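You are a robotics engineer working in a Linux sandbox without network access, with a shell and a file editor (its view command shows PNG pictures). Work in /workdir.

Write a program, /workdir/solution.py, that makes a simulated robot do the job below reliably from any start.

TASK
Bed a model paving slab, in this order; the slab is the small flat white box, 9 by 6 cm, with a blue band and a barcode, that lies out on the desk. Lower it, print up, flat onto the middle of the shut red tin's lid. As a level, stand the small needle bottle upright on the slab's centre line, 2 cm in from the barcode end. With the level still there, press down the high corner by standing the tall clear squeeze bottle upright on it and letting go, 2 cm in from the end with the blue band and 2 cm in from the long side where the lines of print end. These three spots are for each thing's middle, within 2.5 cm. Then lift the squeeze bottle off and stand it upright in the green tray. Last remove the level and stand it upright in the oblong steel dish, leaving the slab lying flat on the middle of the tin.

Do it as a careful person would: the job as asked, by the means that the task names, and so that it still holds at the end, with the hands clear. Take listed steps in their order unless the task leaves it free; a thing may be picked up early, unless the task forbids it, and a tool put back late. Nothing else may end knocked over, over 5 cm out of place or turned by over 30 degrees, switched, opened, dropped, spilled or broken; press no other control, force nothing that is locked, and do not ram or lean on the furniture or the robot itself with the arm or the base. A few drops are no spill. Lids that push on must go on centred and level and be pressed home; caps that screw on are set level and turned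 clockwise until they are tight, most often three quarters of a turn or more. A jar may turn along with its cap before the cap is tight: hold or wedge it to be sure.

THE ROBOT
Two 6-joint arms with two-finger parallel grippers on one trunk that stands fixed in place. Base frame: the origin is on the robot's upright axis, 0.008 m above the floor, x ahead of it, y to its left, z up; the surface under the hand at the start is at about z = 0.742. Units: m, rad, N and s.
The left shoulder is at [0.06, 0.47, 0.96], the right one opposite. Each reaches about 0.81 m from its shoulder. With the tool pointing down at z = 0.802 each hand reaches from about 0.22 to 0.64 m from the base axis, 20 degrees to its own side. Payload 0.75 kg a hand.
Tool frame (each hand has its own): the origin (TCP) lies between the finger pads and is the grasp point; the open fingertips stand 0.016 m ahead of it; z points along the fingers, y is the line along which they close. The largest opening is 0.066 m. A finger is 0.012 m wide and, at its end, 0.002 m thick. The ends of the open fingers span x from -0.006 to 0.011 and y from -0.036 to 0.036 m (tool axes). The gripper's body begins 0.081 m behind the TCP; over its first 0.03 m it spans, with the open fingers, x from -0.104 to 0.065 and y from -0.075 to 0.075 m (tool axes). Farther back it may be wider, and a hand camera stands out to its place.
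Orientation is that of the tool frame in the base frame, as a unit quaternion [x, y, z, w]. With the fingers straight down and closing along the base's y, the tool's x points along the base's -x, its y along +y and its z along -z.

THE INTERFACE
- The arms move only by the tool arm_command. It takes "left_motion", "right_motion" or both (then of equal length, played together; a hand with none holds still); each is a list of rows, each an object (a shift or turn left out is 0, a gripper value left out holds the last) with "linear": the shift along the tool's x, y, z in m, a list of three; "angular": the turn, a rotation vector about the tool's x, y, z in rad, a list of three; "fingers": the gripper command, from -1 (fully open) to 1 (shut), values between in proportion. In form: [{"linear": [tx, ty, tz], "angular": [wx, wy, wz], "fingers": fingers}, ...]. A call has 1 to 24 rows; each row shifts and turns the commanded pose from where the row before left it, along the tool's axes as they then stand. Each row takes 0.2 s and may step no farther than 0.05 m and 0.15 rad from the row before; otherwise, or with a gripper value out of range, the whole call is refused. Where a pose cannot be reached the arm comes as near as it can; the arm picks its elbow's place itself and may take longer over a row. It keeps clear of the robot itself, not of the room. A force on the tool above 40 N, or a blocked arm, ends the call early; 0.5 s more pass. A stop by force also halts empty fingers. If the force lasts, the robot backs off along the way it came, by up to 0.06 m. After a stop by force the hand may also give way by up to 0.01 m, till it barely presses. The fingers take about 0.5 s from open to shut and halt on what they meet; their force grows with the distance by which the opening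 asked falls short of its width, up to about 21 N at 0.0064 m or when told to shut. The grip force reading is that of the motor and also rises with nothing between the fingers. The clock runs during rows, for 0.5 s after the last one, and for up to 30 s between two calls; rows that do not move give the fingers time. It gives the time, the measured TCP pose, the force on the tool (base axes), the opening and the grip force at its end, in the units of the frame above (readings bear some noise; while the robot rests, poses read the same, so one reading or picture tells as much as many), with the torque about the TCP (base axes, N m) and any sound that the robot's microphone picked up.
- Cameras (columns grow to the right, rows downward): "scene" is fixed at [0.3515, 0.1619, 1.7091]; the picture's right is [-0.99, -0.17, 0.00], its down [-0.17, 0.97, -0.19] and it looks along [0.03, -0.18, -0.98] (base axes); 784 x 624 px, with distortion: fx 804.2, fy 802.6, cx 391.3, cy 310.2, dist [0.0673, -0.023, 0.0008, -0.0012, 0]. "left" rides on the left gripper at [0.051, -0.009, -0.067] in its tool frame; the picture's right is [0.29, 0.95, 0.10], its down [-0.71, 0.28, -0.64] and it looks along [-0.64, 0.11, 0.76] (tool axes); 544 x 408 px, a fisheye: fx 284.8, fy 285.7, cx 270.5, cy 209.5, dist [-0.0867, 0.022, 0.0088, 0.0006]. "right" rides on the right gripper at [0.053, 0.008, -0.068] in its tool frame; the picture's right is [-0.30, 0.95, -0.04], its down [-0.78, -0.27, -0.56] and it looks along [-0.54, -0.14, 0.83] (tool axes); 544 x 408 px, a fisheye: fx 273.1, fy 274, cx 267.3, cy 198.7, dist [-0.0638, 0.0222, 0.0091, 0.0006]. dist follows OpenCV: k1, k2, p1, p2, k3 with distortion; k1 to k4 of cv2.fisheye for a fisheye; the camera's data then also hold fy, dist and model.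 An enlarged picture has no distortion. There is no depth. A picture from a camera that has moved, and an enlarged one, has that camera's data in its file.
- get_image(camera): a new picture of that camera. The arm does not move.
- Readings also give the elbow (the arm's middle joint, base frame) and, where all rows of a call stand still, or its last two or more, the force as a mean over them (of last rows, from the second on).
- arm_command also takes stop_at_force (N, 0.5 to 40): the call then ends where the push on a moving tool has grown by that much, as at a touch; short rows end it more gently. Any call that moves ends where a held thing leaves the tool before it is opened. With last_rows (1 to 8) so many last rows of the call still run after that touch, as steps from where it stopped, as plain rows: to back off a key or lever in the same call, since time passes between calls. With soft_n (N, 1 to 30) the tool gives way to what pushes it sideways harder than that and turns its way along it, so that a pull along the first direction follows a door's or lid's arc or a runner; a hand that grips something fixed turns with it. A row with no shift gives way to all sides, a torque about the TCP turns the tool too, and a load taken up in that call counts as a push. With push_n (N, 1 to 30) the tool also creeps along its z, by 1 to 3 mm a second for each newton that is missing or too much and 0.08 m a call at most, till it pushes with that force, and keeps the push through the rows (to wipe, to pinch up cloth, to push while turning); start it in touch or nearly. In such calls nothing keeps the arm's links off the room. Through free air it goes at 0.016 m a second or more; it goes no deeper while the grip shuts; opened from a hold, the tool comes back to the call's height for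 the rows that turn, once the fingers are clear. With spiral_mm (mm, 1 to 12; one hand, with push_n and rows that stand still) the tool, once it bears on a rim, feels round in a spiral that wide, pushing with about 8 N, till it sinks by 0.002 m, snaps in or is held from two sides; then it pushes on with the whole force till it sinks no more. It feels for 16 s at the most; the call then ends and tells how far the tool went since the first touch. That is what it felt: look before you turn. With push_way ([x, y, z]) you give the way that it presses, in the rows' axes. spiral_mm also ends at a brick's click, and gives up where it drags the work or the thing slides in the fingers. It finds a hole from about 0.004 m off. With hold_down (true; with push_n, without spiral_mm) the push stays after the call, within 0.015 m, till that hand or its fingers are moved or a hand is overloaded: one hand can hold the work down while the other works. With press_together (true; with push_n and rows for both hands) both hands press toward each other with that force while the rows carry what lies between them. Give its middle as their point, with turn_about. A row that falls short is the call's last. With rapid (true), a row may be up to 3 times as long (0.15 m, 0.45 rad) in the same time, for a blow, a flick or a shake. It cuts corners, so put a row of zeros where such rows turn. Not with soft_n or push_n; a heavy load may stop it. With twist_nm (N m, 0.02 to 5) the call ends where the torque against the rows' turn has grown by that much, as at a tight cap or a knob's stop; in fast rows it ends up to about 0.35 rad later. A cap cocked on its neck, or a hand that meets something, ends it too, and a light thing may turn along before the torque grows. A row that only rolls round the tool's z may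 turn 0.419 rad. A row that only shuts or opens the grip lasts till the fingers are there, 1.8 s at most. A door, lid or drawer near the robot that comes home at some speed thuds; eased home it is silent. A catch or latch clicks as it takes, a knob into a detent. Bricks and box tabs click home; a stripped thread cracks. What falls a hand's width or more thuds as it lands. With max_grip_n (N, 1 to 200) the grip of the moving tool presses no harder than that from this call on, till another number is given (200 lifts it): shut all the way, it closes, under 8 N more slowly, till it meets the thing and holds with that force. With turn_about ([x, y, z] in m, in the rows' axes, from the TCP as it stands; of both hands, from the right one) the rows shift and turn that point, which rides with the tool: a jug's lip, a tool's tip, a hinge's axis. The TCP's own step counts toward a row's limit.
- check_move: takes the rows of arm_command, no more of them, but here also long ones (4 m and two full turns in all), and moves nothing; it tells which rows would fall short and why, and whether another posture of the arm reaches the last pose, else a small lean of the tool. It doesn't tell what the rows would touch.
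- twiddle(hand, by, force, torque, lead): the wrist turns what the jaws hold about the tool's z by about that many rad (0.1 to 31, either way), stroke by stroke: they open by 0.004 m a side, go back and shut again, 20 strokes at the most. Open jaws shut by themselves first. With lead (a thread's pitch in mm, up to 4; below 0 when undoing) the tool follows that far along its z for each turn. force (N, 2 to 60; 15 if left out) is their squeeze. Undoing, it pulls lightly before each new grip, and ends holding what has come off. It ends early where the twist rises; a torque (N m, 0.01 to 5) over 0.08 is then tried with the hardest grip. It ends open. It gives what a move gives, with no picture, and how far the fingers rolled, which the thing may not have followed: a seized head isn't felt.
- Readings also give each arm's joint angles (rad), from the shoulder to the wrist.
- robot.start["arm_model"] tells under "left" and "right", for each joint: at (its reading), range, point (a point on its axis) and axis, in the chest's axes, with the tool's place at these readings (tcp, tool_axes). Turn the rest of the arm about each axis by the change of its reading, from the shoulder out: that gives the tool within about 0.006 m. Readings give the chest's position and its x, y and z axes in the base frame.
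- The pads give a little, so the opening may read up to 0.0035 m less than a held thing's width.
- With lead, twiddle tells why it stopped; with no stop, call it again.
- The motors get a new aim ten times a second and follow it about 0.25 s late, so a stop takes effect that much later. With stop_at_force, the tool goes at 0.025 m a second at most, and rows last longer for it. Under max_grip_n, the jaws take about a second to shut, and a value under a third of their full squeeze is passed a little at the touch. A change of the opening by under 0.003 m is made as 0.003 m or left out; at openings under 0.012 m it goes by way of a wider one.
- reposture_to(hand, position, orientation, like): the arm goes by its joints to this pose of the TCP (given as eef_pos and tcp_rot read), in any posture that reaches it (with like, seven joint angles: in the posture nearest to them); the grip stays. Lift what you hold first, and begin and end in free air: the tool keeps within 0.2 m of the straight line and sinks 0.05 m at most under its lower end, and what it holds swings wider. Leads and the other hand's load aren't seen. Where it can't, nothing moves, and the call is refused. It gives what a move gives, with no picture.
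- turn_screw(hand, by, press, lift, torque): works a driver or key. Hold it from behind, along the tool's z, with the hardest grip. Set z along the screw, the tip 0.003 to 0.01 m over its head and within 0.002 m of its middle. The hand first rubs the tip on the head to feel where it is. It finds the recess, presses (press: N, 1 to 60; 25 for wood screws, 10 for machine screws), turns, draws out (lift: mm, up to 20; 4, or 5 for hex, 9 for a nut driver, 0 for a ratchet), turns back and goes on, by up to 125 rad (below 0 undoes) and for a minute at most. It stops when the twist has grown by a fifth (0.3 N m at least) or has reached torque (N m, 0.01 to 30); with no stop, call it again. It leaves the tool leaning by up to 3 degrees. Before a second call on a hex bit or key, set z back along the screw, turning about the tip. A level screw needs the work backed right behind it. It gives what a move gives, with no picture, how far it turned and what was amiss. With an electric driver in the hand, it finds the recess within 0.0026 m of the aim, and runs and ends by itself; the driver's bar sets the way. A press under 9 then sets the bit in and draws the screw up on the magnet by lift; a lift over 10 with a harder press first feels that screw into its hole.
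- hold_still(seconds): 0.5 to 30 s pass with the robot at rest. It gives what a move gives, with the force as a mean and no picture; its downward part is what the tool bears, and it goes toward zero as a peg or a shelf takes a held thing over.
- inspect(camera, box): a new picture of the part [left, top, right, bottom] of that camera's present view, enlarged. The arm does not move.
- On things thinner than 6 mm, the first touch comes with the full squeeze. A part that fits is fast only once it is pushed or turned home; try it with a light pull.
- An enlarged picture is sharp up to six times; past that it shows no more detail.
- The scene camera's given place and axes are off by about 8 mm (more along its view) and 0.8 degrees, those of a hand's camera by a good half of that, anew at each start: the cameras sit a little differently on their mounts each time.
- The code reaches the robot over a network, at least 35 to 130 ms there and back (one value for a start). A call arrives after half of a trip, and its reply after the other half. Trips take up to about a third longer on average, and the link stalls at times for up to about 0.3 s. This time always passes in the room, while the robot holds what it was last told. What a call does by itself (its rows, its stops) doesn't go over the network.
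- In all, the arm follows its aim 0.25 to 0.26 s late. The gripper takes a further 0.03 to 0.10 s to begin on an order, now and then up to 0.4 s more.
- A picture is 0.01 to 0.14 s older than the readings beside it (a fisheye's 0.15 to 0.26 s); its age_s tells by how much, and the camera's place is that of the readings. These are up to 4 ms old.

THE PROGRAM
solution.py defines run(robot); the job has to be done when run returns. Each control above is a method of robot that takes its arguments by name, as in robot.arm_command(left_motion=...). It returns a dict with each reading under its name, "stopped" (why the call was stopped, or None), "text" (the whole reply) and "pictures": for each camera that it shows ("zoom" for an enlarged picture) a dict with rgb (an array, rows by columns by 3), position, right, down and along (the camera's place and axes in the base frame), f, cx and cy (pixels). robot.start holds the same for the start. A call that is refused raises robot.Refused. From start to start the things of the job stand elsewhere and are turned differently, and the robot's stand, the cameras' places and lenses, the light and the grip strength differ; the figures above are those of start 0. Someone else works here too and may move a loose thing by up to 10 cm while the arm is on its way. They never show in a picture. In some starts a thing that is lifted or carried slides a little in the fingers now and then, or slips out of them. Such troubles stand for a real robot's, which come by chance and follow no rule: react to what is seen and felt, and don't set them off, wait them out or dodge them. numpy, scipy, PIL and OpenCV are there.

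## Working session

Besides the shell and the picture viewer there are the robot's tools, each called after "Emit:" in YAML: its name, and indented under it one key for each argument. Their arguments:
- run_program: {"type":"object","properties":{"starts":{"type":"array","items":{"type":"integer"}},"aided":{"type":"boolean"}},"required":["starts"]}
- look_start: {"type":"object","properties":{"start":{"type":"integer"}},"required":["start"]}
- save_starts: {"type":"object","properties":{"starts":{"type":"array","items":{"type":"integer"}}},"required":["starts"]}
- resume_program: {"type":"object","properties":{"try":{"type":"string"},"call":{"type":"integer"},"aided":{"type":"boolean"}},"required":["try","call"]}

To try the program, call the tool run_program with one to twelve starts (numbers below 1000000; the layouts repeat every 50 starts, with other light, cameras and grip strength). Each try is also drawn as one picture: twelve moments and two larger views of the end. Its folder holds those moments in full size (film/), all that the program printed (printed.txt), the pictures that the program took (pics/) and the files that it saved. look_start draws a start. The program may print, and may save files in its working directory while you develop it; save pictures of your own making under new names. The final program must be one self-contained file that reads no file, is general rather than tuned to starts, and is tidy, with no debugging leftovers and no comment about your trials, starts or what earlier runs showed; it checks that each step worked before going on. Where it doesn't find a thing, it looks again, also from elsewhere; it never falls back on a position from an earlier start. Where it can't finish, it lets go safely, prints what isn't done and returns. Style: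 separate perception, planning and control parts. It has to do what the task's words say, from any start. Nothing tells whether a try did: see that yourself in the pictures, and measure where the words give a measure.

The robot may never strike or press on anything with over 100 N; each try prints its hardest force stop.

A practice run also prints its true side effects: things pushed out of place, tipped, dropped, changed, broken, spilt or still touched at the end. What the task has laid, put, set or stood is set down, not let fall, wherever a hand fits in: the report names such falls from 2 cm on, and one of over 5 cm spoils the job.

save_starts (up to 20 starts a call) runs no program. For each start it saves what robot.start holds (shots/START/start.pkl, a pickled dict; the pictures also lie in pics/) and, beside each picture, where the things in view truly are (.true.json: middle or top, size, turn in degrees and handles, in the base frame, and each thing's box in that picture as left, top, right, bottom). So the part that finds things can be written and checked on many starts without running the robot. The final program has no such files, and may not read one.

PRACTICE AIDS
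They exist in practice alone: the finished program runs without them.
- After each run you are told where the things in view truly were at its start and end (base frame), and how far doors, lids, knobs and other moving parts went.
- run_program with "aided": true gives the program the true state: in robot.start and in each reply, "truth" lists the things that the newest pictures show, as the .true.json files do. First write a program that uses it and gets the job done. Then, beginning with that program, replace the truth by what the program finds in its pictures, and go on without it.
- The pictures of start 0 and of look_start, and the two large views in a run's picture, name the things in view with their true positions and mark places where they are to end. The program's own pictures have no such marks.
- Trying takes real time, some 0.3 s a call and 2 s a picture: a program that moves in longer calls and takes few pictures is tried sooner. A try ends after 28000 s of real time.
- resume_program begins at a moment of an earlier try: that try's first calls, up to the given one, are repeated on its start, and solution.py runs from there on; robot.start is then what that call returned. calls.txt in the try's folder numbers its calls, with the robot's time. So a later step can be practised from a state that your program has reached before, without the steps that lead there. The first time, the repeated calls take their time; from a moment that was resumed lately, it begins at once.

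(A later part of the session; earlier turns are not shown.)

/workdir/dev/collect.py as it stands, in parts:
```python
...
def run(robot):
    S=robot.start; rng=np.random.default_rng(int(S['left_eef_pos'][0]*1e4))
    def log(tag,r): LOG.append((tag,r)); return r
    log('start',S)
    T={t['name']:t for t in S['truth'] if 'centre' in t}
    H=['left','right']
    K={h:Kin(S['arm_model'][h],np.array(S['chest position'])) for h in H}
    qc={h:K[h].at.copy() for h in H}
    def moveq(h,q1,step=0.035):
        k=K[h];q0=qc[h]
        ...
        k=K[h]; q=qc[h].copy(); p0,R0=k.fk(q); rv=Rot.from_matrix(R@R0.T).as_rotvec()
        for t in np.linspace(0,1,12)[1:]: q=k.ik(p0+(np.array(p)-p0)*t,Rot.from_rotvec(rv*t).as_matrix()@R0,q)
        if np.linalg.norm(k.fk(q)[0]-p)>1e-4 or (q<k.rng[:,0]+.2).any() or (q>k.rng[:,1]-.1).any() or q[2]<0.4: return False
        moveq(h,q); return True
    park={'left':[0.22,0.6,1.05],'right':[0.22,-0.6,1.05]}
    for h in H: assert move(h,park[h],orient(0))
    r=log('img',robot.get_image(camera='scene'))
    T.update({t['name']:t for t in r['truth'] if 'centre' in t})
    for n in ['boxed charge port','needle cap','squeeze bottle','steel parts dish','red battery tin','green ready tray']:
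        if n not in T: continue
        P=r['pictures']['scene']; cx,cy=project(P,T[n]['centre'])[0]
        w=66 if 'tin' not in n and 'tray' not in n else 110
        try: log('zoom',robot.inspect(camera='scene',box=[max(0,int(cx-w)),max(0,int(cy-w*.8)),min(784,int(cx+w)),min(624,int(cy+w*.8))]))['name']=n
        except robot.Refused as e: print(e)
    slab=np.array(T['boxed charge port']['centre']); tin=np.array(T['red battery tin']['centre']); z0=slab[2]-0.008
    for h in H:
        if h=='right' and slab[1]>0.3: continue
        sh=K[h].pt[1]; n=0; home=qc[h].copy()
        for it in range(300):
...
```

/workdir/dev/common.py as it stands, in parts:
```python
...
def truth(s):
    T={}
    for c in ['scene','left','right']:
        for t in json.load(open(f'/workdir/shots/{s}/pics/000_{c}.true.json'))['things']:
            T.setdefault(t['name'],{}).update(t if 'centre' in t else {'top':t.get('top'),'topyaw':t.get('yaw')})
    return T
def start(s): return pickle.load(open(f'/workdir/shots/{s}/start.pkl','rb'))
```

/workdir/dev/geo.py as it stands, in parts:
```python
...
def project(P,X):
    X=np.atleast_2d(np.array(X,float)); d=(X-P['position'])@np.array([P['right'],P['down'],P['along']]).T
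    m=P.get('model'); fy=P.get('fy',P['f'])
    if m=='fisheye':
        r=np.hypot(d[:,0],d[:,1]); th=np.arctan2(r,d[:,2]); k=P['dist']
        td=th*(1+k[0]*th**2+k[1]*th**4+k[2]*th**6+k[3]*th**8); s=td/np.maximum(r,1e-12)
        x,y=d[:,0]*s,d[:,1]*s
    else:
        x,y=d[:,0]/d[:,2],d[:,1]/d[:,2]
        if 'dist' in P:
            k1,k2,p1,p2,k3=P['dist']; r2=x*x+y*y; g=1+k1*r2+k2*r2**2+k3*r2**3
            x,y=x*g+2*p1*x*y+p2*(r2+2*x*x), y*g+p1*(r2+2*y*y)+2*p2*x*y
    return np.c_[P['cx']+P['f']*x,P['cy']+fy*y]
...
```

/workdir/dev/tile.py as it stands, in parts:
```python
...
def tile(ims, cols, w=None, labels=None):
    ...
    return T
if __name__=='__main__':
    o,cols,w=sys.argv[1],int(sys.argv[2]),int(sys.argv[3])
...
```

View /workdir/view/a.png

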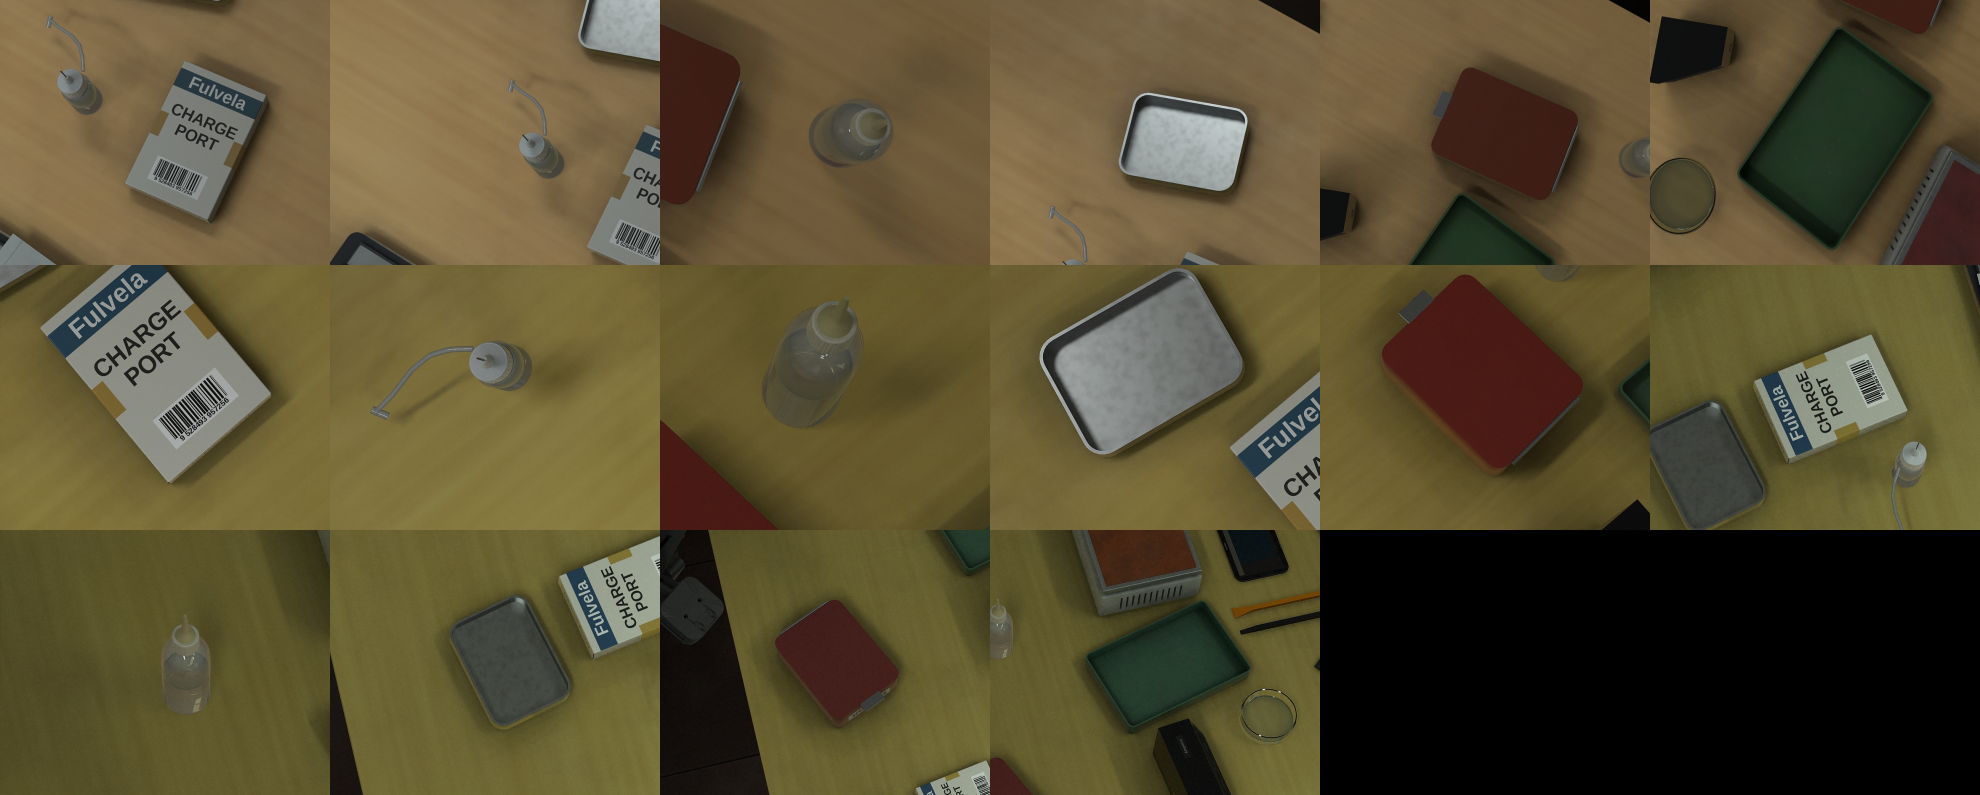

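```bash
cd /workdir && cat > dev/truecam.py <<'E'
import sys; sys.path.insert(0,'/workdir/dev')
from geo import *
from scipy.optimize import least_squares
import pickle, itertools
def corners(t,d=np.zeros(4)):
    c=np.array(t['centre'])+d[:3];a=np.radians(t['yaw'])+d[3]
    return c+(np.array(list(itertools.product([-.5,.5],repeat=3)))*t['size'])@Rot.from_euler('z',a).as_matrix().T
def moved(P,x):
    R=Rot.from_rotvec(x[3:6]).as_matrix(); Q=dict(P); Q['position']=P['position']+x[:3]
    for k in ['right','down','along']: Q[k]=R@P[k]
    return Q
OK=['boxed charge port','red battery tin','needle bottle','needle cap','squeeze bottle','nozzle cap','steel parts dish','green ready tray','tablet screen','glass solvent dish','screen warming plate']
def solve(pics):
    """pics: list of (P,truth)"""
    key=lambda t:(t['name'],tuple(t['centre']))
    obs=[[t for t in T if 'box' in t and t.get('tilt')==0 and t['name'] in OK and min(t['box'])>0 and t['box'][2]<P['rgb'].shape[1] and t['box'][3]<P['rgb'].shape[0]] for P,T in pics]
    names=sorted({key(t) for o in obs for t in o}); n=len(pics)
    def res(x):
        D=x[6*n:].reshape(-1,4); out=[(D/[3e-4,3e-4,3e-4,0.005]).ravel()]
        for i,(P,_) in enumerate(pics):
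            Q=moved(P,x[6*i:6*i+6]); out.append(x[6*i:6*i+6]/[.03,.03,.03,.2,.2,.2])
            for t in obs[i]:
                u=project(Q,corners(t,D[names.index(key(t))])); out.append((np.r_[u.min(0),u.max(0)]-t['box'])/0.4)
        return np.concatenate(out)
    r=least_squares(res,np.zeros(6*n+4*len(names)),loss='soft_l1',x_scale=0.01,max_nfev=30)
    return r.x[:6*n].reshape(-1,6),[len(o) for o in obs],np.sqrt(np.mean(r.fun**2))
if __name__=='__main__':
  np.set_printoptions(precision=1,suppress=True,linewidth=200)
  for d in sys.argv[1:]:
    L=pickle.load(open(d+'/log.pkl','rb')); pics=[];meta=[];cur=None
    for t,r in L:
        if t in('move','start'): cur=r
        if t=='img':
            (h,P),=r['pictures'].items(); pics.append((P,r['truth'])); meta.append((h,cur))
    X,n,rms=solve(pics); print(d,rms)
    pickle.dump([(h,c,P,x,k) for (h,c),(P,_),x,k in zip(meta,pics,X,n)],open(d+'/truecam.pkl','wb'))
    for (h,c),(P,_),x,k in zip(meta,pics,X,n):
        if h=='scene': print(h,x[:3]*1e3,np.degrees(x[3:])); continue
        tcp=x[:3]+np.cross(x[3:],c[h+'_eef_pos']-P['position'])
        print(h[0],k,np.array(c[h+'_joint angles'])[[0,1,3,4,5,6]],'tcp',tcp*1e3,'deg',np.degrees(x[3:]))
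E
export OMP_NUM_THREADS=1; (python3 dev/truecam.py runs/005_start0 runs/005_start13 > /tmp/a &  python3 dev/truecam.py runs/005_start1 runs/005_start7 > /tmp/b; wait); cat /tmp/a; grep -A1 runs /tmp/b
```

```text
runs/005_start0 0.0
scene [0. 0. 0.] [0. 0. 0.]
l 0 [ 1.   0.2  1.7 -0.   0.9  0.5] tcp [0. 0. 0.] deg [0. 0. 0.]
l 0 [ 1.   0.3  1.5 -0.   1.3  1. ] tcp [0. 0. 0.] deg [0. 0. 0.]
l 0 [ 1.   0.3  1.5 -0.   1.3  1. ] tcp [0. 0. 0.] deg [0. 0. 0.]
l 0 [ 1.   0.4  1.5 -0.   1.3  0.9] tcp [0. 0. 0.] deg [0. 0. 0.]
l 0 [ 0.8  0.5  1.3 -0.   1.1 -1. ] tcp [0. 0. 0.] deg [0. 0. 0.]
l 0 [ 0.9  0.3  1.7 -0.   0.9  0.1] tcp [0. 0. 0.] deg [0. 0. 0.]
l 0 [ 0.7  0.5  1.4 -0.   1.1 -0.6] tcp [0. 0. 0.] deg [0. 0. 0.]
l 0 [ 0.9  0.5  1.3 -0.   1.4  1.4] tcp [0. 0. 0.] deg [0. 0. 0.]
l 0 [ 0.9  0.5  1.3 -0.   1.4  1.4] tcp [0. 0. 0.] deg [0. 0. 0.]
l 0 [ 0.9  0.5  1.3 -0.   1.4  1.4] tcp [0. 0. 0.] deg [0. 0. 0.]
l 0 [ 1.   0.2  1.9 -0.   0.8  0.6] tcp [0. 0. 0.] deg [0. 0. 0.]
l 0 [ 1.   0.2  1.6 -0.   1.   1. ] tcp [0. 0. 0.] deg [0. 0. 0.]
l 0 [ 0.6  0.1  1.8 -0.   1.  -0.1] tcp [0. 0. 0.] deg [0. 0. 0.]
l 0 [ 1.   0.3  1.6 -0.   1.1  0.1] tcp [0. 0. 0.] deg [0. 0. 0.]
r 0 [ 0.9  0.2  1.8 -0.   0.7  0.8] tcp [0. 0. 0.] deg [0. 0. 0.]
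r 0 [ 1.1  0.2  1.6 -0.   1.1  1.3] tcp [0. 0. 0.] deg [0. 0. 0.]
r 0 [ 1.1  0.2  1.6 -0.   1.2  1.4] tcp [0. 0. 0.] deg [0. 0. 0.]
r 0 [ 1.1  0.3  1.6 -0.   1.1  1.3] tcp [0. 0. 0.] deg [0. 0. 0.]
r 0 [ 1.   0.2  1.7 -0.   1.  -1.3] tcp [0. 0. 0.] deg [0. 0. 0.]
r 0 [ 0.9  0.3  1.5 -0.   1.   0. ] tcp [0. 0. 0.] deg [0. 0. 0.]
r 0 [0.9 0.4 1.5 0.  0.9 0.7] tcp [0. 0. 0.] deg [0. 0. 0.]
r 0 [ 1.1  0.4  1.3 -0.   1.4  1.4] tcp [0. 0. 0.] deg [0. 0. 0.]
r 0 [ 1.1  0.4  1.3 -0.   1.4  1.4] tcp [0. 0. 0.] deg [0. 0. 0.]
r 0 [ 1.1  0.5  1.3 -0.   1.4  1.4] tcp [0. 0. 0.] deg [0. 0. 0.]
r 0 [ 1.   0.1  2.  -0.   0.7  0. ] tcp [0. 0. 0.] deg [0. 0. 0.]
r 0 [ 1.1  0.2  1.7 -0.   0.9  0.4] tcp [0. 0. 0.] deg [0. 0. 0.]
r 0 [ 1.   0.1  2.  -0.   0.8 -1. ] tcp [0. 0. 0.] deg [0. 0. 0.]
r 0 [ 0.9  0.5  1.1 -0.   1.4  0.2] tcp [0. 0. 0.] deg [0. 0. 0.]
runs/005_start13 0.0
scene [0. 0. 0.] [0. 0. 0.]
l 0 [-0.5  0.4  1.4 -0.   1.5  1.2] tcp [0. 0. 0.] deg [0. 0. 0.]
l 0 [-0.3  0.8  0.6 -0.   1.9  1.1] tcp [0. 0. 0.] deg [0. 0. 0.]
l 0 [-0.3  0.8  0.6 -0.   1.9  1.1] tcp [0. 0. 0.] deg [0. 0. 0.]
l 0 [-0.3  0.9  0.6 -0.   1.9  1.1] tcp [0. 0. 0.] deg [0. 0. 0.]
l 0 [-0.5 -0.   2.  -0.   1.1  1. ] tcp [0. 0. 0.] deg [0. 0. 0.]
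l 0 [-0.6  0.5  1.2 -0.   1.6  0.6] tcp [0. 0. 0.] deg [0. 0. 0.]
l 0 [-0.7  0.5  1.4 -0.   1.3  0.8] tcp [0. 0. 0.] deg [0. 0. 0.]
l 0 [-0.5 -0.   1.9 -0.   1.1  0.6] tcp [0. 0. 0.] deg [0. 0. 0.]
l 0 [-0.5 -0.1  2.  -0.   1.1  0.6] tcp [0. 0. 0.] deg [0. 0. 0.]
l 0 [-0.5 -0.   1.9 -0.   1.1  0.6] tcp [0. 0. 0.] deg [0. 0. 0.]
l 0 [-0.4  0.1  1.8 -0.   1.1  0.6] tcp [0. 0. 0.] deg [0. 0. 0.]
l 0 [-0.3  0.5  1.2 -0.   1.6  1.1] tcp [0. 0. 0.] deg [0. 0. 0.]
l 0 [-0.6 -0.   2.1 -0.   0.9  0.7] tcp [0. 0. 0.] deg [0. 0. 0.]
l 0 [-0.6  0.4  1.3 -0.   1.2  0.8] tcp [0. 0. 0.] deg [0. 0. 0.]
runs/005_start1 0.0
scene [0. 0. 0.] [0. 0. 0.]
--
runs/005_start7 0.0
scene [0. 0. 0.] [0. 0. 0.]
```

```bash
cd /workdir && cat > dev/truestart.py <<'E'
import sys; sys.path.insert(0,'/workdir/dev')
from truecam import *; from common import *
out={}
for s in range(40):
    S=start(s); pics=[(S['pictures'][c],json.load(open(f'shots/{s}/pics/000_{c}.true.json'))['things']) for c in ['scene','left','right']]
    X,n,rms=solve(pics); out[s]=(X,n)
    if s<14: print(s,n,round(rms,1),*[(np.round(x[:3]*1e3).astype(int).tolist(),np.round(np.degrees(x[3:]),1).tolist()) for x in X])
pickle.dump(out,open('dev/truestart.pkl','wb'))
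E
OMP_NUM_THREADS=1 python3 dev/truestart.py
python3 - <<'E'
import sys; sys.path.insert(0,'/workdir/dev')
from truecam import *; from common import *; from tile import tile
TS=pickle.load(open('dev/truestart.pkl','rb'))
ims=[]
for s in range(40):
    P=moved(start(s)['pictures']['scene'],TS[s][0][0]);T=truth(s); col=[]
    for n,z,w in [('boxed charge port',.008,.06),('red battery tin',.02,.08),('steel parts dish',.006,.06),('needle bottle',0,.06),('squeeze bottle',0,.06),('green ready tray',0.01,.11)]:
        t=T[n];c=np.array(t.get('centre') or t['top'])+[0,0,z];a=np.radians(t.get('yaw',t.get('topyaw')))
        g=np.linspace(-w,w,96);x,y=np.meshgrid(g,-g)
        X=c+np.c_[x.ravel(),y.ravel(),0*x.ravel()]@Rot.from_euler('z',a).as_matrix().T
        u=project(P,X).astype(np.float32).reshape(96,96,2)
        col.append(cv2.remap(P['rgb'],u,None,cv2.INTER_LINEAR)[...,::-1])
    ims.append(np.vstack(col))
cv2.imwrite('view/a.png',tile(ims,20,None,range(40)))
E
```

```text
0 [8, 4, 5] 14.5 ([22, 15, 22], [-0.2, 1.5, -0.1]) ([32, -8, 50], [4.0, 7.0, 0.9]) ([20, 25, 7], [-7.2, 3.0, 2.0])
1 [9, 5, 6] 23.9 ([-3, -20, 27], [0.2, -0.7, -0.3]) ([16, -3, 25], [-1.1, 3.6, -2.2]) ([0, 17, 7], [0.8, -0.5, -3.9])
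2 [7, 8, 6] 24.2 ([-76, 13, 43], [-1.1, -4.8, -0.7]) ([8, -11, 9], [2.2, 1.4, 2.0]) ([13, 13, 1], [-0.6, 0.1, -1.8])
3 [9, 4, 7] 20.9 ([-35, -5, 10], [0.6, -1.0, -0.1]) ([24, 14, 51], [-3.7, 5.0, -4.6]) ([-1, 9, 14], [-1.0, 0.7, -2.3])
4 [8, 4, 6] 24.1 ([-2, 3, 2], [0.1, -0.1, 0.7]) ([26, -6, 26], [-0.1, -0.9, -0.6]) ([-9, 2, 14], [0.3, 0.9, 2.4])
5 [8, 5, 5] 27.1 ([-82, 92, 26], [-5.5, -4.1, 0.5]) ([-2, -5, 22], [2.9, 0.4, 2.9]) ([-161, 9, -114], [-3.0, -32.5, 0.9])
6 [8, 6, 4] 22.0 ([-1, -21, 38], [1.8, 0.5, -0.2]) ([16, -5, 32], [1.1, 1.4, -1.5]) ([17, 30, 12], [-2.1, 3.2, -3.9])
7 [7, 7, 6] 23.2 ([-60, 28, 55], [-2.1, -4.9, -0.6]) ([-64, -52, -9], [7.3, -10.9, 2.5]) ([26, 29, 35], [0.0, 3.8, -6.2])
8 [8, 8, 5] 28.3 ([61, -29, 19], [1.3, 2.8, 0.8]) ([10, -31, 33], [2.0, 3.2, 2.2]) ([90, -53, 45], [6.8, 15.1, -1.8])
9 [8, 3, 6] 13.8 ([11, 40, -8], [-2.4, 0.6, -0.4]) ([41, -99, 23], [13.0, 8.6, 4.7]) ([23, -16, 23], [1.6, 4.2, -1.6])
10 [7, 8, 5] 27.1 ([-56, -76, 78], [4.4, -3.8, -0.6]) ([12, -5, 19], [0.2, 3.9, 2.7]) ([35, 4, 50], [5.5, 8.5, -5.6])
11 [8, 3, 3] 22.0 ([1, -12, 23], [1.2, -1.1, -0.4]) ([19, 9, 27], [1.6, 0.2, 5.0]) ([7, 7, 10], [-0.5, 1.5, 2.7])
12 [8, 2, 4] 8.5 ([9, 15, 20], [-0.3, 1.0, 0.7]) ([-29, 9, 13], [-4.7, -3.7, -2.9]) ([5, 20, 15], [-1.8, 2.3, -1.1])
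13 [6, 6, 0] 18.5 ([-15, 70, 104], [-3.6, -0.8, 0.8]) ([15, -54, 46], [4.1, 1.5, 0.5]) ([0, 0, 0], [0.0, 0.0, 0.0])
```

View /workdir/view/a.png

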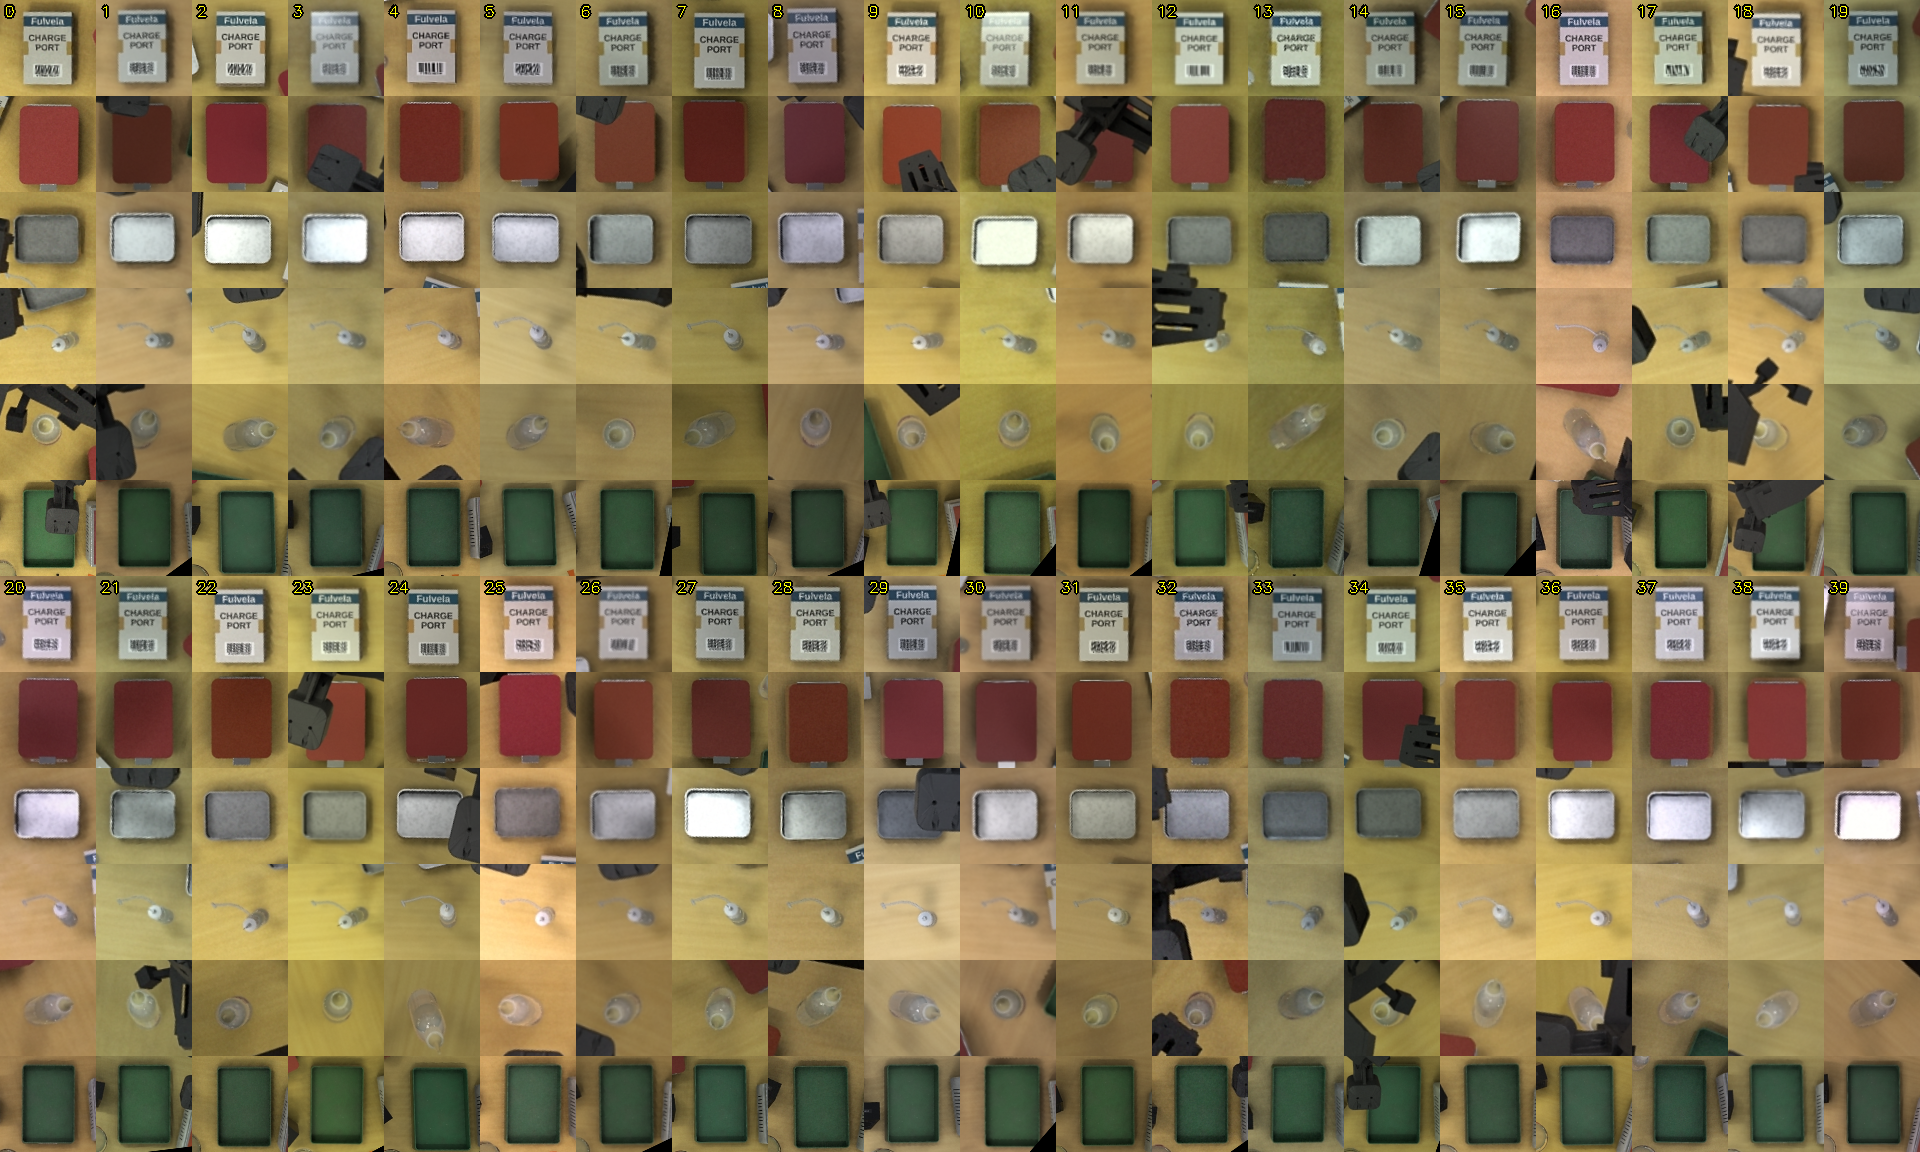

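```bash
cd /workdir && python3 - <<'E'
import sys; sys.path.insert(0,'/workdir/dev')
from truecam import *; from common import *; from tile import tile
np.set_printoptions(precision=2,suppress=True,linewidth=200)
TS=pickle.load(open('dev/truestart.pkl','rb'))
def feat(rgb):
    L=np.log(rgb.astype(np.float32)+8); return np.stack([L[...,0]-L[...,1],L[...,2]-(L[...,1]+L[...,0])/2,L.mean(-1)],-1)
A={}
for s in range(40):
    P=moved(start(s)['pictures']['scene'],TS[s][0][0]);T=truth(s); F=feat(P['rgb'])
    def samp(n,z,xs,ys,pc=None):
        t=T[n];c=np.array(t.get('centre') or t['top'])+[0,0,z];a=np.radians(t.get('yaw',t.get('topyaw')))
        x,y=np.meshgrid(np.linspace(*xs,15),np.linspace(*ys,15))
        X=c+np.c_[x.ravel(),y.ravel(),0*x.ravel()]@Rot.from_euler('z',a).as_matrix().T
        u=project(P,X).astype(np.float32)[None]
        f=cv2.remap(F,u,None,cv2.INTER_LINEAR)[0]
        if pc: f=f[np.argsort(f[:,0]*pc)[:60]]
        return np.median(f,0)
    d=samp('needle bottle',-.024,(-.08,.03),(-.05,.05))
    A.setdefault('desk',[]).append(d)
    for k,v in dict(white=samp('boxed charge port',.008,(-.02,.02),(-.02,0)),blue=samp('boxed charge port',.008,(-.028,.028),(.026,.042),1),tin=samp('red battery tin',.02,(-.04,.04),(-.05,.05),-1),dish=samp('steel parts dish',0,(-.02,.02),(-.02,.02)),tray=samp('green ready tray',0,(-.04,.04),(-.07,.07),1),sq=samp('squeeze bottle',0,(-.012,.012),(-.012,.012)),desk2=samp('squeeze bottle',-.043,(-.06,.06),(-.06,.06))).items(): A.setdefault(k,[]).append(v-d)
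for k,v in A.items(): print(k,*np.percentile(v,[0,10,50,90,100],axis=0))
w=np.array(A['white'])
for k in ['blue','tin','tray','dish','sq']:
    v=np.array(A[k]); print(k,'pale',np.percentile(v[:,1]/w[:,1],[0,10,50,90,100]),'red',np.percentile(v[:,0]-w[:,0]*v[:,1]/w[:,1],[0,10,50,90,100]))
ims=[]
for s,c in [(8,'scene'),(25,'scene'),(13,'scene'),(3,'left'),(9,'right'),(13,'left')]:
    rgb=start(s)['pictures'][c]['rgb']; F=feat(cv2.GaussianBlur(rgb,(0,0),0.7)); m=(F[...,1]<-.35)&(F[...,0]<.4)&(F[...,2]>4); d=np.median(F[m],0)
    ims.append(cv2.applyColorMap(np.uint8(np.clip(((F[...,1]-d[1])/-d[1]+.25)*200,0,255)),cv2.COLORMAP_TURBO))
cv2.imwrite('view/a.png',tile(ims,3,620))
E
```

```text
desk [ 0.01 -0.7   4.36] [ 0.06 -0.61  4.87] [ 0.12 -0.5   5.05] [ 0.18 -0.4   5.13] [ 0.22 -0.25  5.31]
white [-0.18  0.26 -0.21] [-0.15  0.37  0.  ] [-0.11  0.45  0.2 ] [-0.09  0.54  0.32] [-0.08  0.6   0.8 ]
blue [-0.6   0.54 -1.03] [-0.48  0.63 -0.93] [-0.4   0.75 -0.73] [-0.25  0.89 -0.26] [-0.13  1.01  0.27]
tin [ 0.46 -0.43 -1.13] [ 0.48 -0.15 -1.02] [ 0.61 -0.   -0.85] [ 0.75  0.18 -0.7 ] [ 0.85  0.2  -0.26]
dish [-0.2   0.32 -0.59] [-0.18  0.41 -0.32] [-0.14  0.5   0.18] [-0.1   0.58  0.49] [-0.09  0.69  0.69]
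tray [-0.61  0.17 -1.02] [-0.54  0.26 -0.9 ] [-0.49  0.39 -0.79] [-0.45  0.49 -0.68] [-0.4   0.59 -0.18]
sq [-0.15  0.13 -0.41] [-0.11  0.19 -0.33] [-0.07  0.3  -0.23] [-0.03  0.37 -0.08] [0.01 0.46 0.4 ]
desk2 [-0.02 -0.33 -0.39] [ 0.   -0.09 -0.35] [ 0.01 -0.05 -0.24] [ 0.03 -0.01 -0.13] [0.06 0.35 0.4 ]
blue pale [1.08 1.44 1.69 1.89 2.51] red [-0.41 -0.27 -0.2  -0.08 -0.03]
tin pale [-1.64 -0.37 -0.    0.37  0.45] red [0.41 0.48 0.59 0.76 0.89]
tray pale [0.64 0.71 0.82 0.98 1.01] red [-0.51 -0.43 -0.39 -0.35 -0.34]
dish pale [0.97 1.03 1.11 1.16 1.23] red [-0.09 -0.02 -0.01  0.    0.03]
sq pale [0.39 0.51 0.68 0.74 0.79] red [-0.03 -0.02  0.01  0.04  0.05]
```

View /workdir/view/a.png

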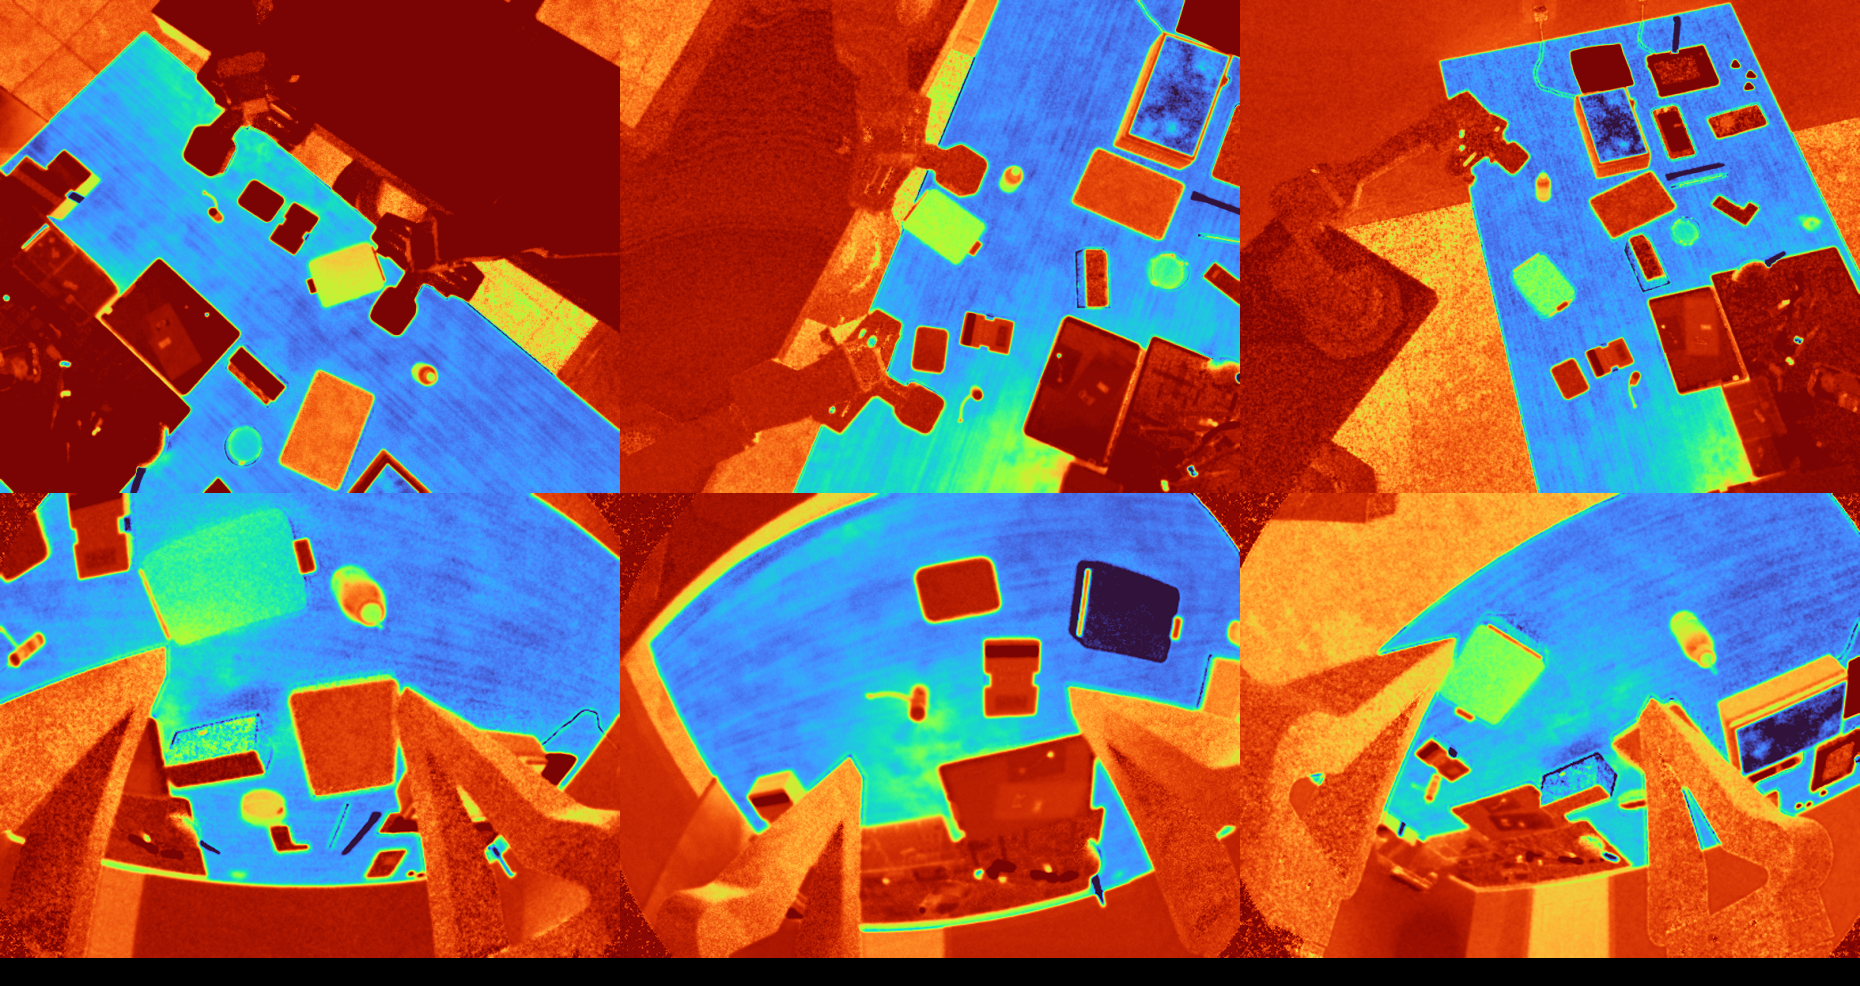

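```bash
cd /workdir && cat > dev/exp_edges.py <<'E'
import sys; sys.path.insert(0,'/workdir/dev')
from geo import *; from truecam import moved; from tile import tile
from scipy.optimize import least_squares
from scipy.ndimage import gaussian_filter1d
import pickle
def feats(rgb):
    im=rgb.astype(np.float32); L=np.log(cv2.GaussianBlur(im,(0,0),0.7)+8)
    v=L[...,2]-(L[...,0]+L[...,1])/2; r=L[...,0]-L[...,1]+.25*v
    return dict(pale=v/.45,red=r/.6,green=-r/.4,rgb=im,light=L.mean(-1))
def rrect(a,b,r,step):
    P=[];N=[]
    for n in np.array([[1,0],[0,1],[-1,0],[0,-1.]]):
        t=np.array([-n[1],n[0]]); h,l=(a,b) if n[0] else (b,a); l-=r
        for s in np.linspace(-l,l,step): P.append(n*h+t*s);N.append(n)
    return np.array(P),np.array(N)
SH={'boxed charge port':(.03,.045,.003,.016,'pale',1),'red battery tin':(.048,.064,.014,.038,'red',0),'steel parts dish':(.04,.03,.011,.012,'pale',2),'green ready tray':(.06,.09,.01,.02,'green',1)}
def outline(n,t,cam,d=np.zeros(3)):
    a,b,r,h,ch,mode=SH[n]; P,N=rrect(a,b,r,14)
    if 'port' in n: k=~((abs(P[:,1]-.002)<.012)&(abs(N[:,0])>.5));P,N=P[k],N[k]
    R=Rot.from_euler('z',np.radians(t['yaw'])+d[2]).as_matrix()[:2,:2]
    W=P@R.T+t['centre'][:2]+d[:2]; NW=N@R.T; near=((cam[:2]-W)*NW).sum(1)>0
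    z=np.where(near&(mode==1),0,h); keep=~near|(mode>0)
    return np.c_[P,z][keep],N[keep],np.c_[W,z+t['foot_top_z'][0]][keep],np.c_[NW,0*z][keep],near[keep]
def samp(F,u): return cv2.remap(F,u.astype(np.float32),None,cv2.INTER_LINEAR,borderMode=cv2.BORDER_REPLICATE)
def imgn(P,X,N):
    u=project(P,X); t=project(P,X+1e-4*np.cross([0,0,1],N))-u; n=np.c_[t[:,1],-t[:,0]]; n/=np.linalg.norm(n,axis=1)[:,None]
    return u,n*np.sign(((project(P,X+1e-4*N)-u)*n).sum(1))[:,None]
def edges(F,ch,u,n,R,fine):
    s=np.arange(-R-4,R+4.01,.5); U=u[:,None]+s[None,:,None]*n[:,None]
    f=samp(F[ch],U); g=-gaussian_filter1d(f,2.5,axis=1,order=1)*2; g[:,abs(s)>R]=-9
    k=g.argmax(1); i=np.arange(len(u)); c=f[i,k-7]-f[i,k+7]
    l=samp(F['light'],U); h,w=F[ch].shape
    ok=(c>.35)&(g[i,k]>.07)&(l[i,k+7]>4.0)&(u>6).all(1)&(u<[w-6,h-6]).all(1)
    if ch=='pale': ok&=l[i,k-7]>3.9
    if fine:
        g=np.linalg.norm(gaussian_filter1d(samp(F['rgb'],U),1.4,axis=1,order=1),axis=2)
        k=np.where(abs(s[None]-s[k][:,None])<=1.5,g,0).argmax(1)
    a,b,c=g[i,k-1],g[i,k],g[i,k+1]; off=np.clip((a-c)/(2*(a-2*b+c)-1e-9),-.5,.5)*.5
    return u+(s[k]+off)[:,None]*n,ok
def fit(P,T,prior,Rs,x=None):
    F=feats(P['rgb']); x=np.zeros(6) if x is None else x
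    for R in Rs:
        Q=moved(P,x); M=[]
        for nme in SH:
            if nme not in T: continue
            L,NL,X,N,near=outline(nme,T[nme],Q['position']); u,n=imgn(Q,X,N); e,ok=edges(F,SH[nme][4],u,n,R,R<5)
            ok&=((X-Q['position'])@Q['along'])/np.linalg.norm(X-Q['position'],axis=1)>.5
            if ok.sum()>8: M.append((nme,X[ok],e[ok],n[ok],L[ok],NL[ok],near[ok]))
        if not M: return x,[],9
        X,e,n=[np.concatenate([m[i] for m in M]) for i in (1,2,3)]
        r=least_squares(lambda x:np.r_[((project(moved(P,x),X)-e)*n).sum(1)/(R/6),x/prior],x,loss='cauchy',x_scale=prior); x=r.x
    return x,M,np.median(abs(r.fun))*R/6
if __name__=='__main__':
  np.set_printoptions(precision=1,suppress=True,linewidth=200)
  for d in sys.argv[1:]:
    L=pickle.load(open(d+'/log.pkl','rb')); T={}; out=[]; ims=[]
    for t,r in L: T.update({t['name']:t for t in r.get('truth',[]) if 'centre' in t and t['name'] not in T})
    print(d)
    for t,r in L:
        if t in('move','start'): c=r
        if t=='img':
            (h,P),=r['pictures'].items()
            x,M,rms=fit(P,T,np.array([.01]*3+[.06]*3),[30,20,12,8,4,3]); out.append((h,c,P,x,M))
            im=P['rgb'][...,::-1].copy()
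            for m in M:
                for u in project(moved(P,x),m[1]): cv2.circle(im,tuple(np.int32(u*8)),8,(255,0,255),-1,cv2.LINE_AA,3)
            if h=='scene': print(h,x[:3]*1e3,np.degrees(x[3:]),round(rms,2)); continue
            ims.append(im)
            tcp=x[:3]+np.cross(x[3:],c[h+'_eef_pos']-P['position']); q=np.array(c[h+'_joint angles'])[[0,1,3,4,5,6]]
            A=Rot.from_euler('z',q[0]*(1 if h=='right' else -1)).as_matrix()
            print(h[0],sum(len(m[1]) for m in M),round(rms,2),q,'tcp',np.int32(tcp@A*1e3),'deg',np.degrees(x[3:])@A)
    pickle.dump((L[0][1],T,out),open(d+'/edges.pkl','wb')); cv2.imwrite(d+'/edges.png',tile(ims[::3],4))
E
OMP_NUM_THREADS=1 python3 dev/exp_edges.py runs/005_start{0,1,7,13} > /tmp/a; head -60 /tmp/a
```

```text
runs/005_start0
scene [-26.4  18.4   3.8] [-0.6 -1.3  0.1] 0.35
l 146 0.21 [ 1.   0.2  1.7 -0.   0.9  0.5] tcp [ 0  0 -2] deg [ 4.1  1.4 -4.2]
l 151 0.32 [ 1.   0.3  1.5 -0.   1.3  1. ] tcp [ 0  4 -6] deg [ 3.5  0.1 -5. ]
l 155 0.27 [ 1.   0.3  1.5 -0.   1.3  1. ] tcp [-1  0 -2] deg [ 3.2  1.2 -4.1]
l 152 0.28 [ 1.   0.4  1.5 -0.   1.3  0.9] tcp [ 2  5 -5] deg [ 3.6  0.7 -4.4]
l 135 0.27 [ 0.8  0.5  1.3 -0.   1.1 -1. ] tcp [-4  3 -5] deg [ 2.8  1.4 -4.1]
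l 123 0.3 [ 0.9  0.3  1.7 -0.   0.9  0.1] tcp [-1  0 -4] deg [ 3.8  1.  -5. ]
l 110 0.25 [ 0.7  0.5  1.4 -0.   1.1 -0.6] tcp [-6 -4 -5] deg [ 3.9  0.2 -3.8]
l 115 0.33 [ 0.9  0.5  1.3 -0.   1.4  1.4] tcp [ 4  4 -3] deg [ 3.2  1.2 -4.4]
l 117 0.3 [ 0.9  0.5  1.3 -0.   1.4  1.4] tcp [ 2  3 -4] deg [ 3.   1.  -4.1]
l 115 0.33 [ 0.9  0.5  1.3 -0.   1.4  1.4] tcp [ 4  4 -3] deg [ 3.1  0.9 -4.2]
l 108 0.19 [ 1.   0.2  1.9 -0.   0.8  0.6] tcp [ 1 -1 -2] deg [ 3.7  1.5 -4.3]
l 155 0.24 [ 1.   0.2  1.6 -0.   1.   1. ] tcp [ 0  0 -4] deg [ 3.9  0.7 -4.6]
l 58 0.13 [ 0.6  0.1  1.8 -0.   1.  -0.1] tcp [ -6 -11  -3] deg [ 5.   0.1 -3.7]
l 164 0.25 [ 1.   0.3  1.6 -0.   1.1  0.1] tcp [-2  2 -6] deg [ 3.6  0.7 -4.6]
r 144 0.24 [ 0.9  0.2  1.8 -0.   0.7  0.8] tcp [  8 -11  -4] deg [-2.2  1.4  1.3]
r 172 0.2 [ 1.1  0.2  1.6 -0.   1.1  1.3] tcp [  9 -11  -8] deg [-2.3  0.9  1.9]
r 163 0.21 [ 1.1  0.2  1.6 -0.   1.2  1.4] tcp [ 3 -6 -6] deg [-1.2  2.1  1. ]
r 167 0.21 [ 1.1  0.3  1.6 -0.   1.1  1.3] tcp [ 10 -12  -9] deg [-2.3  1.6  1.2]
r 143 0.24 [ 1.   0.2  1.7 -0.   1.  -1.3] tcp [  0   5 -11] deg [-1.4  1.4  0.9]
r 137 0.32 [ 0.9  0.3  1.5 -0.   1.   0. ] tcp [ 6  6 -5] deg [-3.   1.4  2.1]
r 124 0.22 [0.9 0.4 1.5 0.  0.9 0.7] tcp [ 8 -3 -6] deg [-2.6  1.5  2.3]
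r 147 0.19 [ 1.1  0.4  1.3 -0.   1.4  1.4] tcp [  6 -12  -9] deg [-1.9  1.6  1.2]
r 143 0.19 [ 1.1  0.4  1.3 -0.   1.4  1.4] tcp [ 4 -9 -8] deg [-1.6  2.1  0.7]
r 143 0.22 [ 1.1  0.5  1.3 -0.   1.4  1.4] tcp [  7 -12  -9] deg [-2.   1.8  0.8]
r 171 0.28 [ 1.   0.1  2.  -0.   0.7  0. ] tcp [ 9  1 -7] deg [-1.4  1.   1.7]
r 187 0.28 [ 1.1  0.2  1.7 -0.   0.9  0.4] tcp [ 7 -5 -9] deg [-2.   0.8  1.7]
r 117 0.17 [ 1.   0.1  2.  -0.   0.8 -1. ] tcp [  3   6 -10] deg [-1.5  1.3  1.4]
r 162 0.36 [ 0.9  0.5  1.1 -0.   1.4  0.2] tcp [ 6  3 -9] deg [-2.7  1.1  2.4]
runs/005_start1
scene [-37.3  22.8  15.1] [-2.3 -2.8 -0.4] 0.31
l 84 0.16 [ 0.9  0.9  0.5 -0.   1.7  1.5] tcp [ 6  4 -2] deg [ 0.1 -0.  -2. ]
l 78 0.23 [ 0.8  0.9  0.6 -0.   1.7  1.4] tcp [ 6 -1 -3] deg [ 0.  -0.3 -1.9]
l 83 0.15 [ 0.8  0.8  0.6 -0.   1.7  1.4] tcp [ 0  0 -3] deg [-0.3 -1.2 -2.3]
l 74 0.12 [ 0.8  0.9  0.6 -0.   1.7  1.4] tcp [ 9  0 -3] deg [ 0.3 -1.1 -2. ]
l 78 0.23 [ 0.9  0.6  1.  -0.   1.3  1.2] tcp [-14  13   0] deg [-1.2 -3.1 -3.1]
l 118 0.42 [ 0.8  0.3  1.6 -0.   0.8  0.5] tcp [ 7 -2 -1] deg [-0.1 -1.8 -1.2]
l 88 0.14 [ 0.9  0.4  1.3 -0.   1.2  1.5] tcp [4 1 0] deg [ 0.3 -0.9 -3.1]
l 109 0.37 [ 0.8  0.5  1.3 -0.   1.2  0.3] tcp [ 2 -4 -3] deg [-0.4 -1.9 -1.6]
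l 115 0.31 [0.8 0.5 1.3 0.  1.2 0.3] tcp [ 1 -5 -2] deg [-0.5 -1.8 -2.4]
l 98 0.3 [ 0.8  0.5  1.2 -0.   1.2  0.3] tcp [ 5  0 -4] deg [-0.2 -2.1 -2.7]
l 85 0.17 [ 0.8  0.6  1.1 -0.   1.3  0.9] tcp [ 4  1 -1] deg [-0.1 -1.6 -2.9]
l 118 0.37 [ 0.7  0.4  1.4 -0.   1.1  0.4] tcp [ 6 -3 -4] deg [-0.3 -1.3 -1.7]
l 104 0.14 [ 0.7  0.7  0.8 -0.   1.6 -1.6] tcp [-2 -5 -7] deg [-2.1 -1.2 -1.4]
l 105 0.51 [ 1.   0.7  0.9 -0.   1.5  0.9] tcp [-4 14 -6] deg [-1.1 -2.4 -5.8]
r 115 0.45 [0.9 0.6 1.  0.  1.3 0.7] tcp [ 3  1 -1] deg [ 0.5 -2.2 -1.9]
r 124 0.34 [0.9 0.2 1.7 0.  0.8 0.6] tcp [7 4 0] deg [ 0.7 -2.1 -1.6]
r 139 0.27 [0.9 0.2 1.8 0.  0.8 0.6] tcp [1 7 0] deg [ 0.7 -2.  -1.4]
r 120 0.32 [ 0.9  0.2  1.7 -0.   0.8  0.6] tcp [7 2 0] deg [ 0.3 -2.4 -1.4]
r 74 0.25 [ 1.   0.7  0.8 -0.   1.2  1.3] tcp [-2 -3  6] deg [ 1.9 -2.4 -0.9]
r 111 0.31 [0.9 0.9 0.4 0.  1.7 1.2] tcp [4 7 0] deg [-0.5 -2.8 -1.7]
r 81 0.32 [0.9 0.9 0.7 0.  1.4 1. ] tcp [ 2  4 -1] deg [ 0.2 -2.2 -1.7]
r 105 0.22 [0.9 0.9 0.6 0.  1.5 0.4] tcp [ 5  5 -2] deg [ 0.2 -2.  -2.6]
r 107 0.23 [0.9 0.8 0.6 0.  1.5 0.4] tcp [ 3  6 -2] deg [ 0.  -2.  -1.8]
r 103 0.23 [0.9 0.9 0.6 0.  1.5 0.4] tcp [ 6  4 -2] deg [-0.2 -2.3 -2. ]
r 130 0.26 [0.8 0.2 1.7 0.  1.  0.2] tcp [ 4  7 -2] deg [-0.1 -2.3 -1.5]
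r 119 0.37 [0.8 0.3 1.5 0.  1.  1. ] tcp [ 3  5 -1] deg [ 0.1 -2.5 -1.4]
r 115 0.27 [0.8 0.2 1.8 0.  0.7 0.4] tcp [5 5 1] deg [ 0.8 -1.8 -1.9]
r 79 0.14 [0.8 0.3 1.6 0.  0.9 0.1] tcp [2 7 0] deg [ 0.1 -2.1 -2.1]
```

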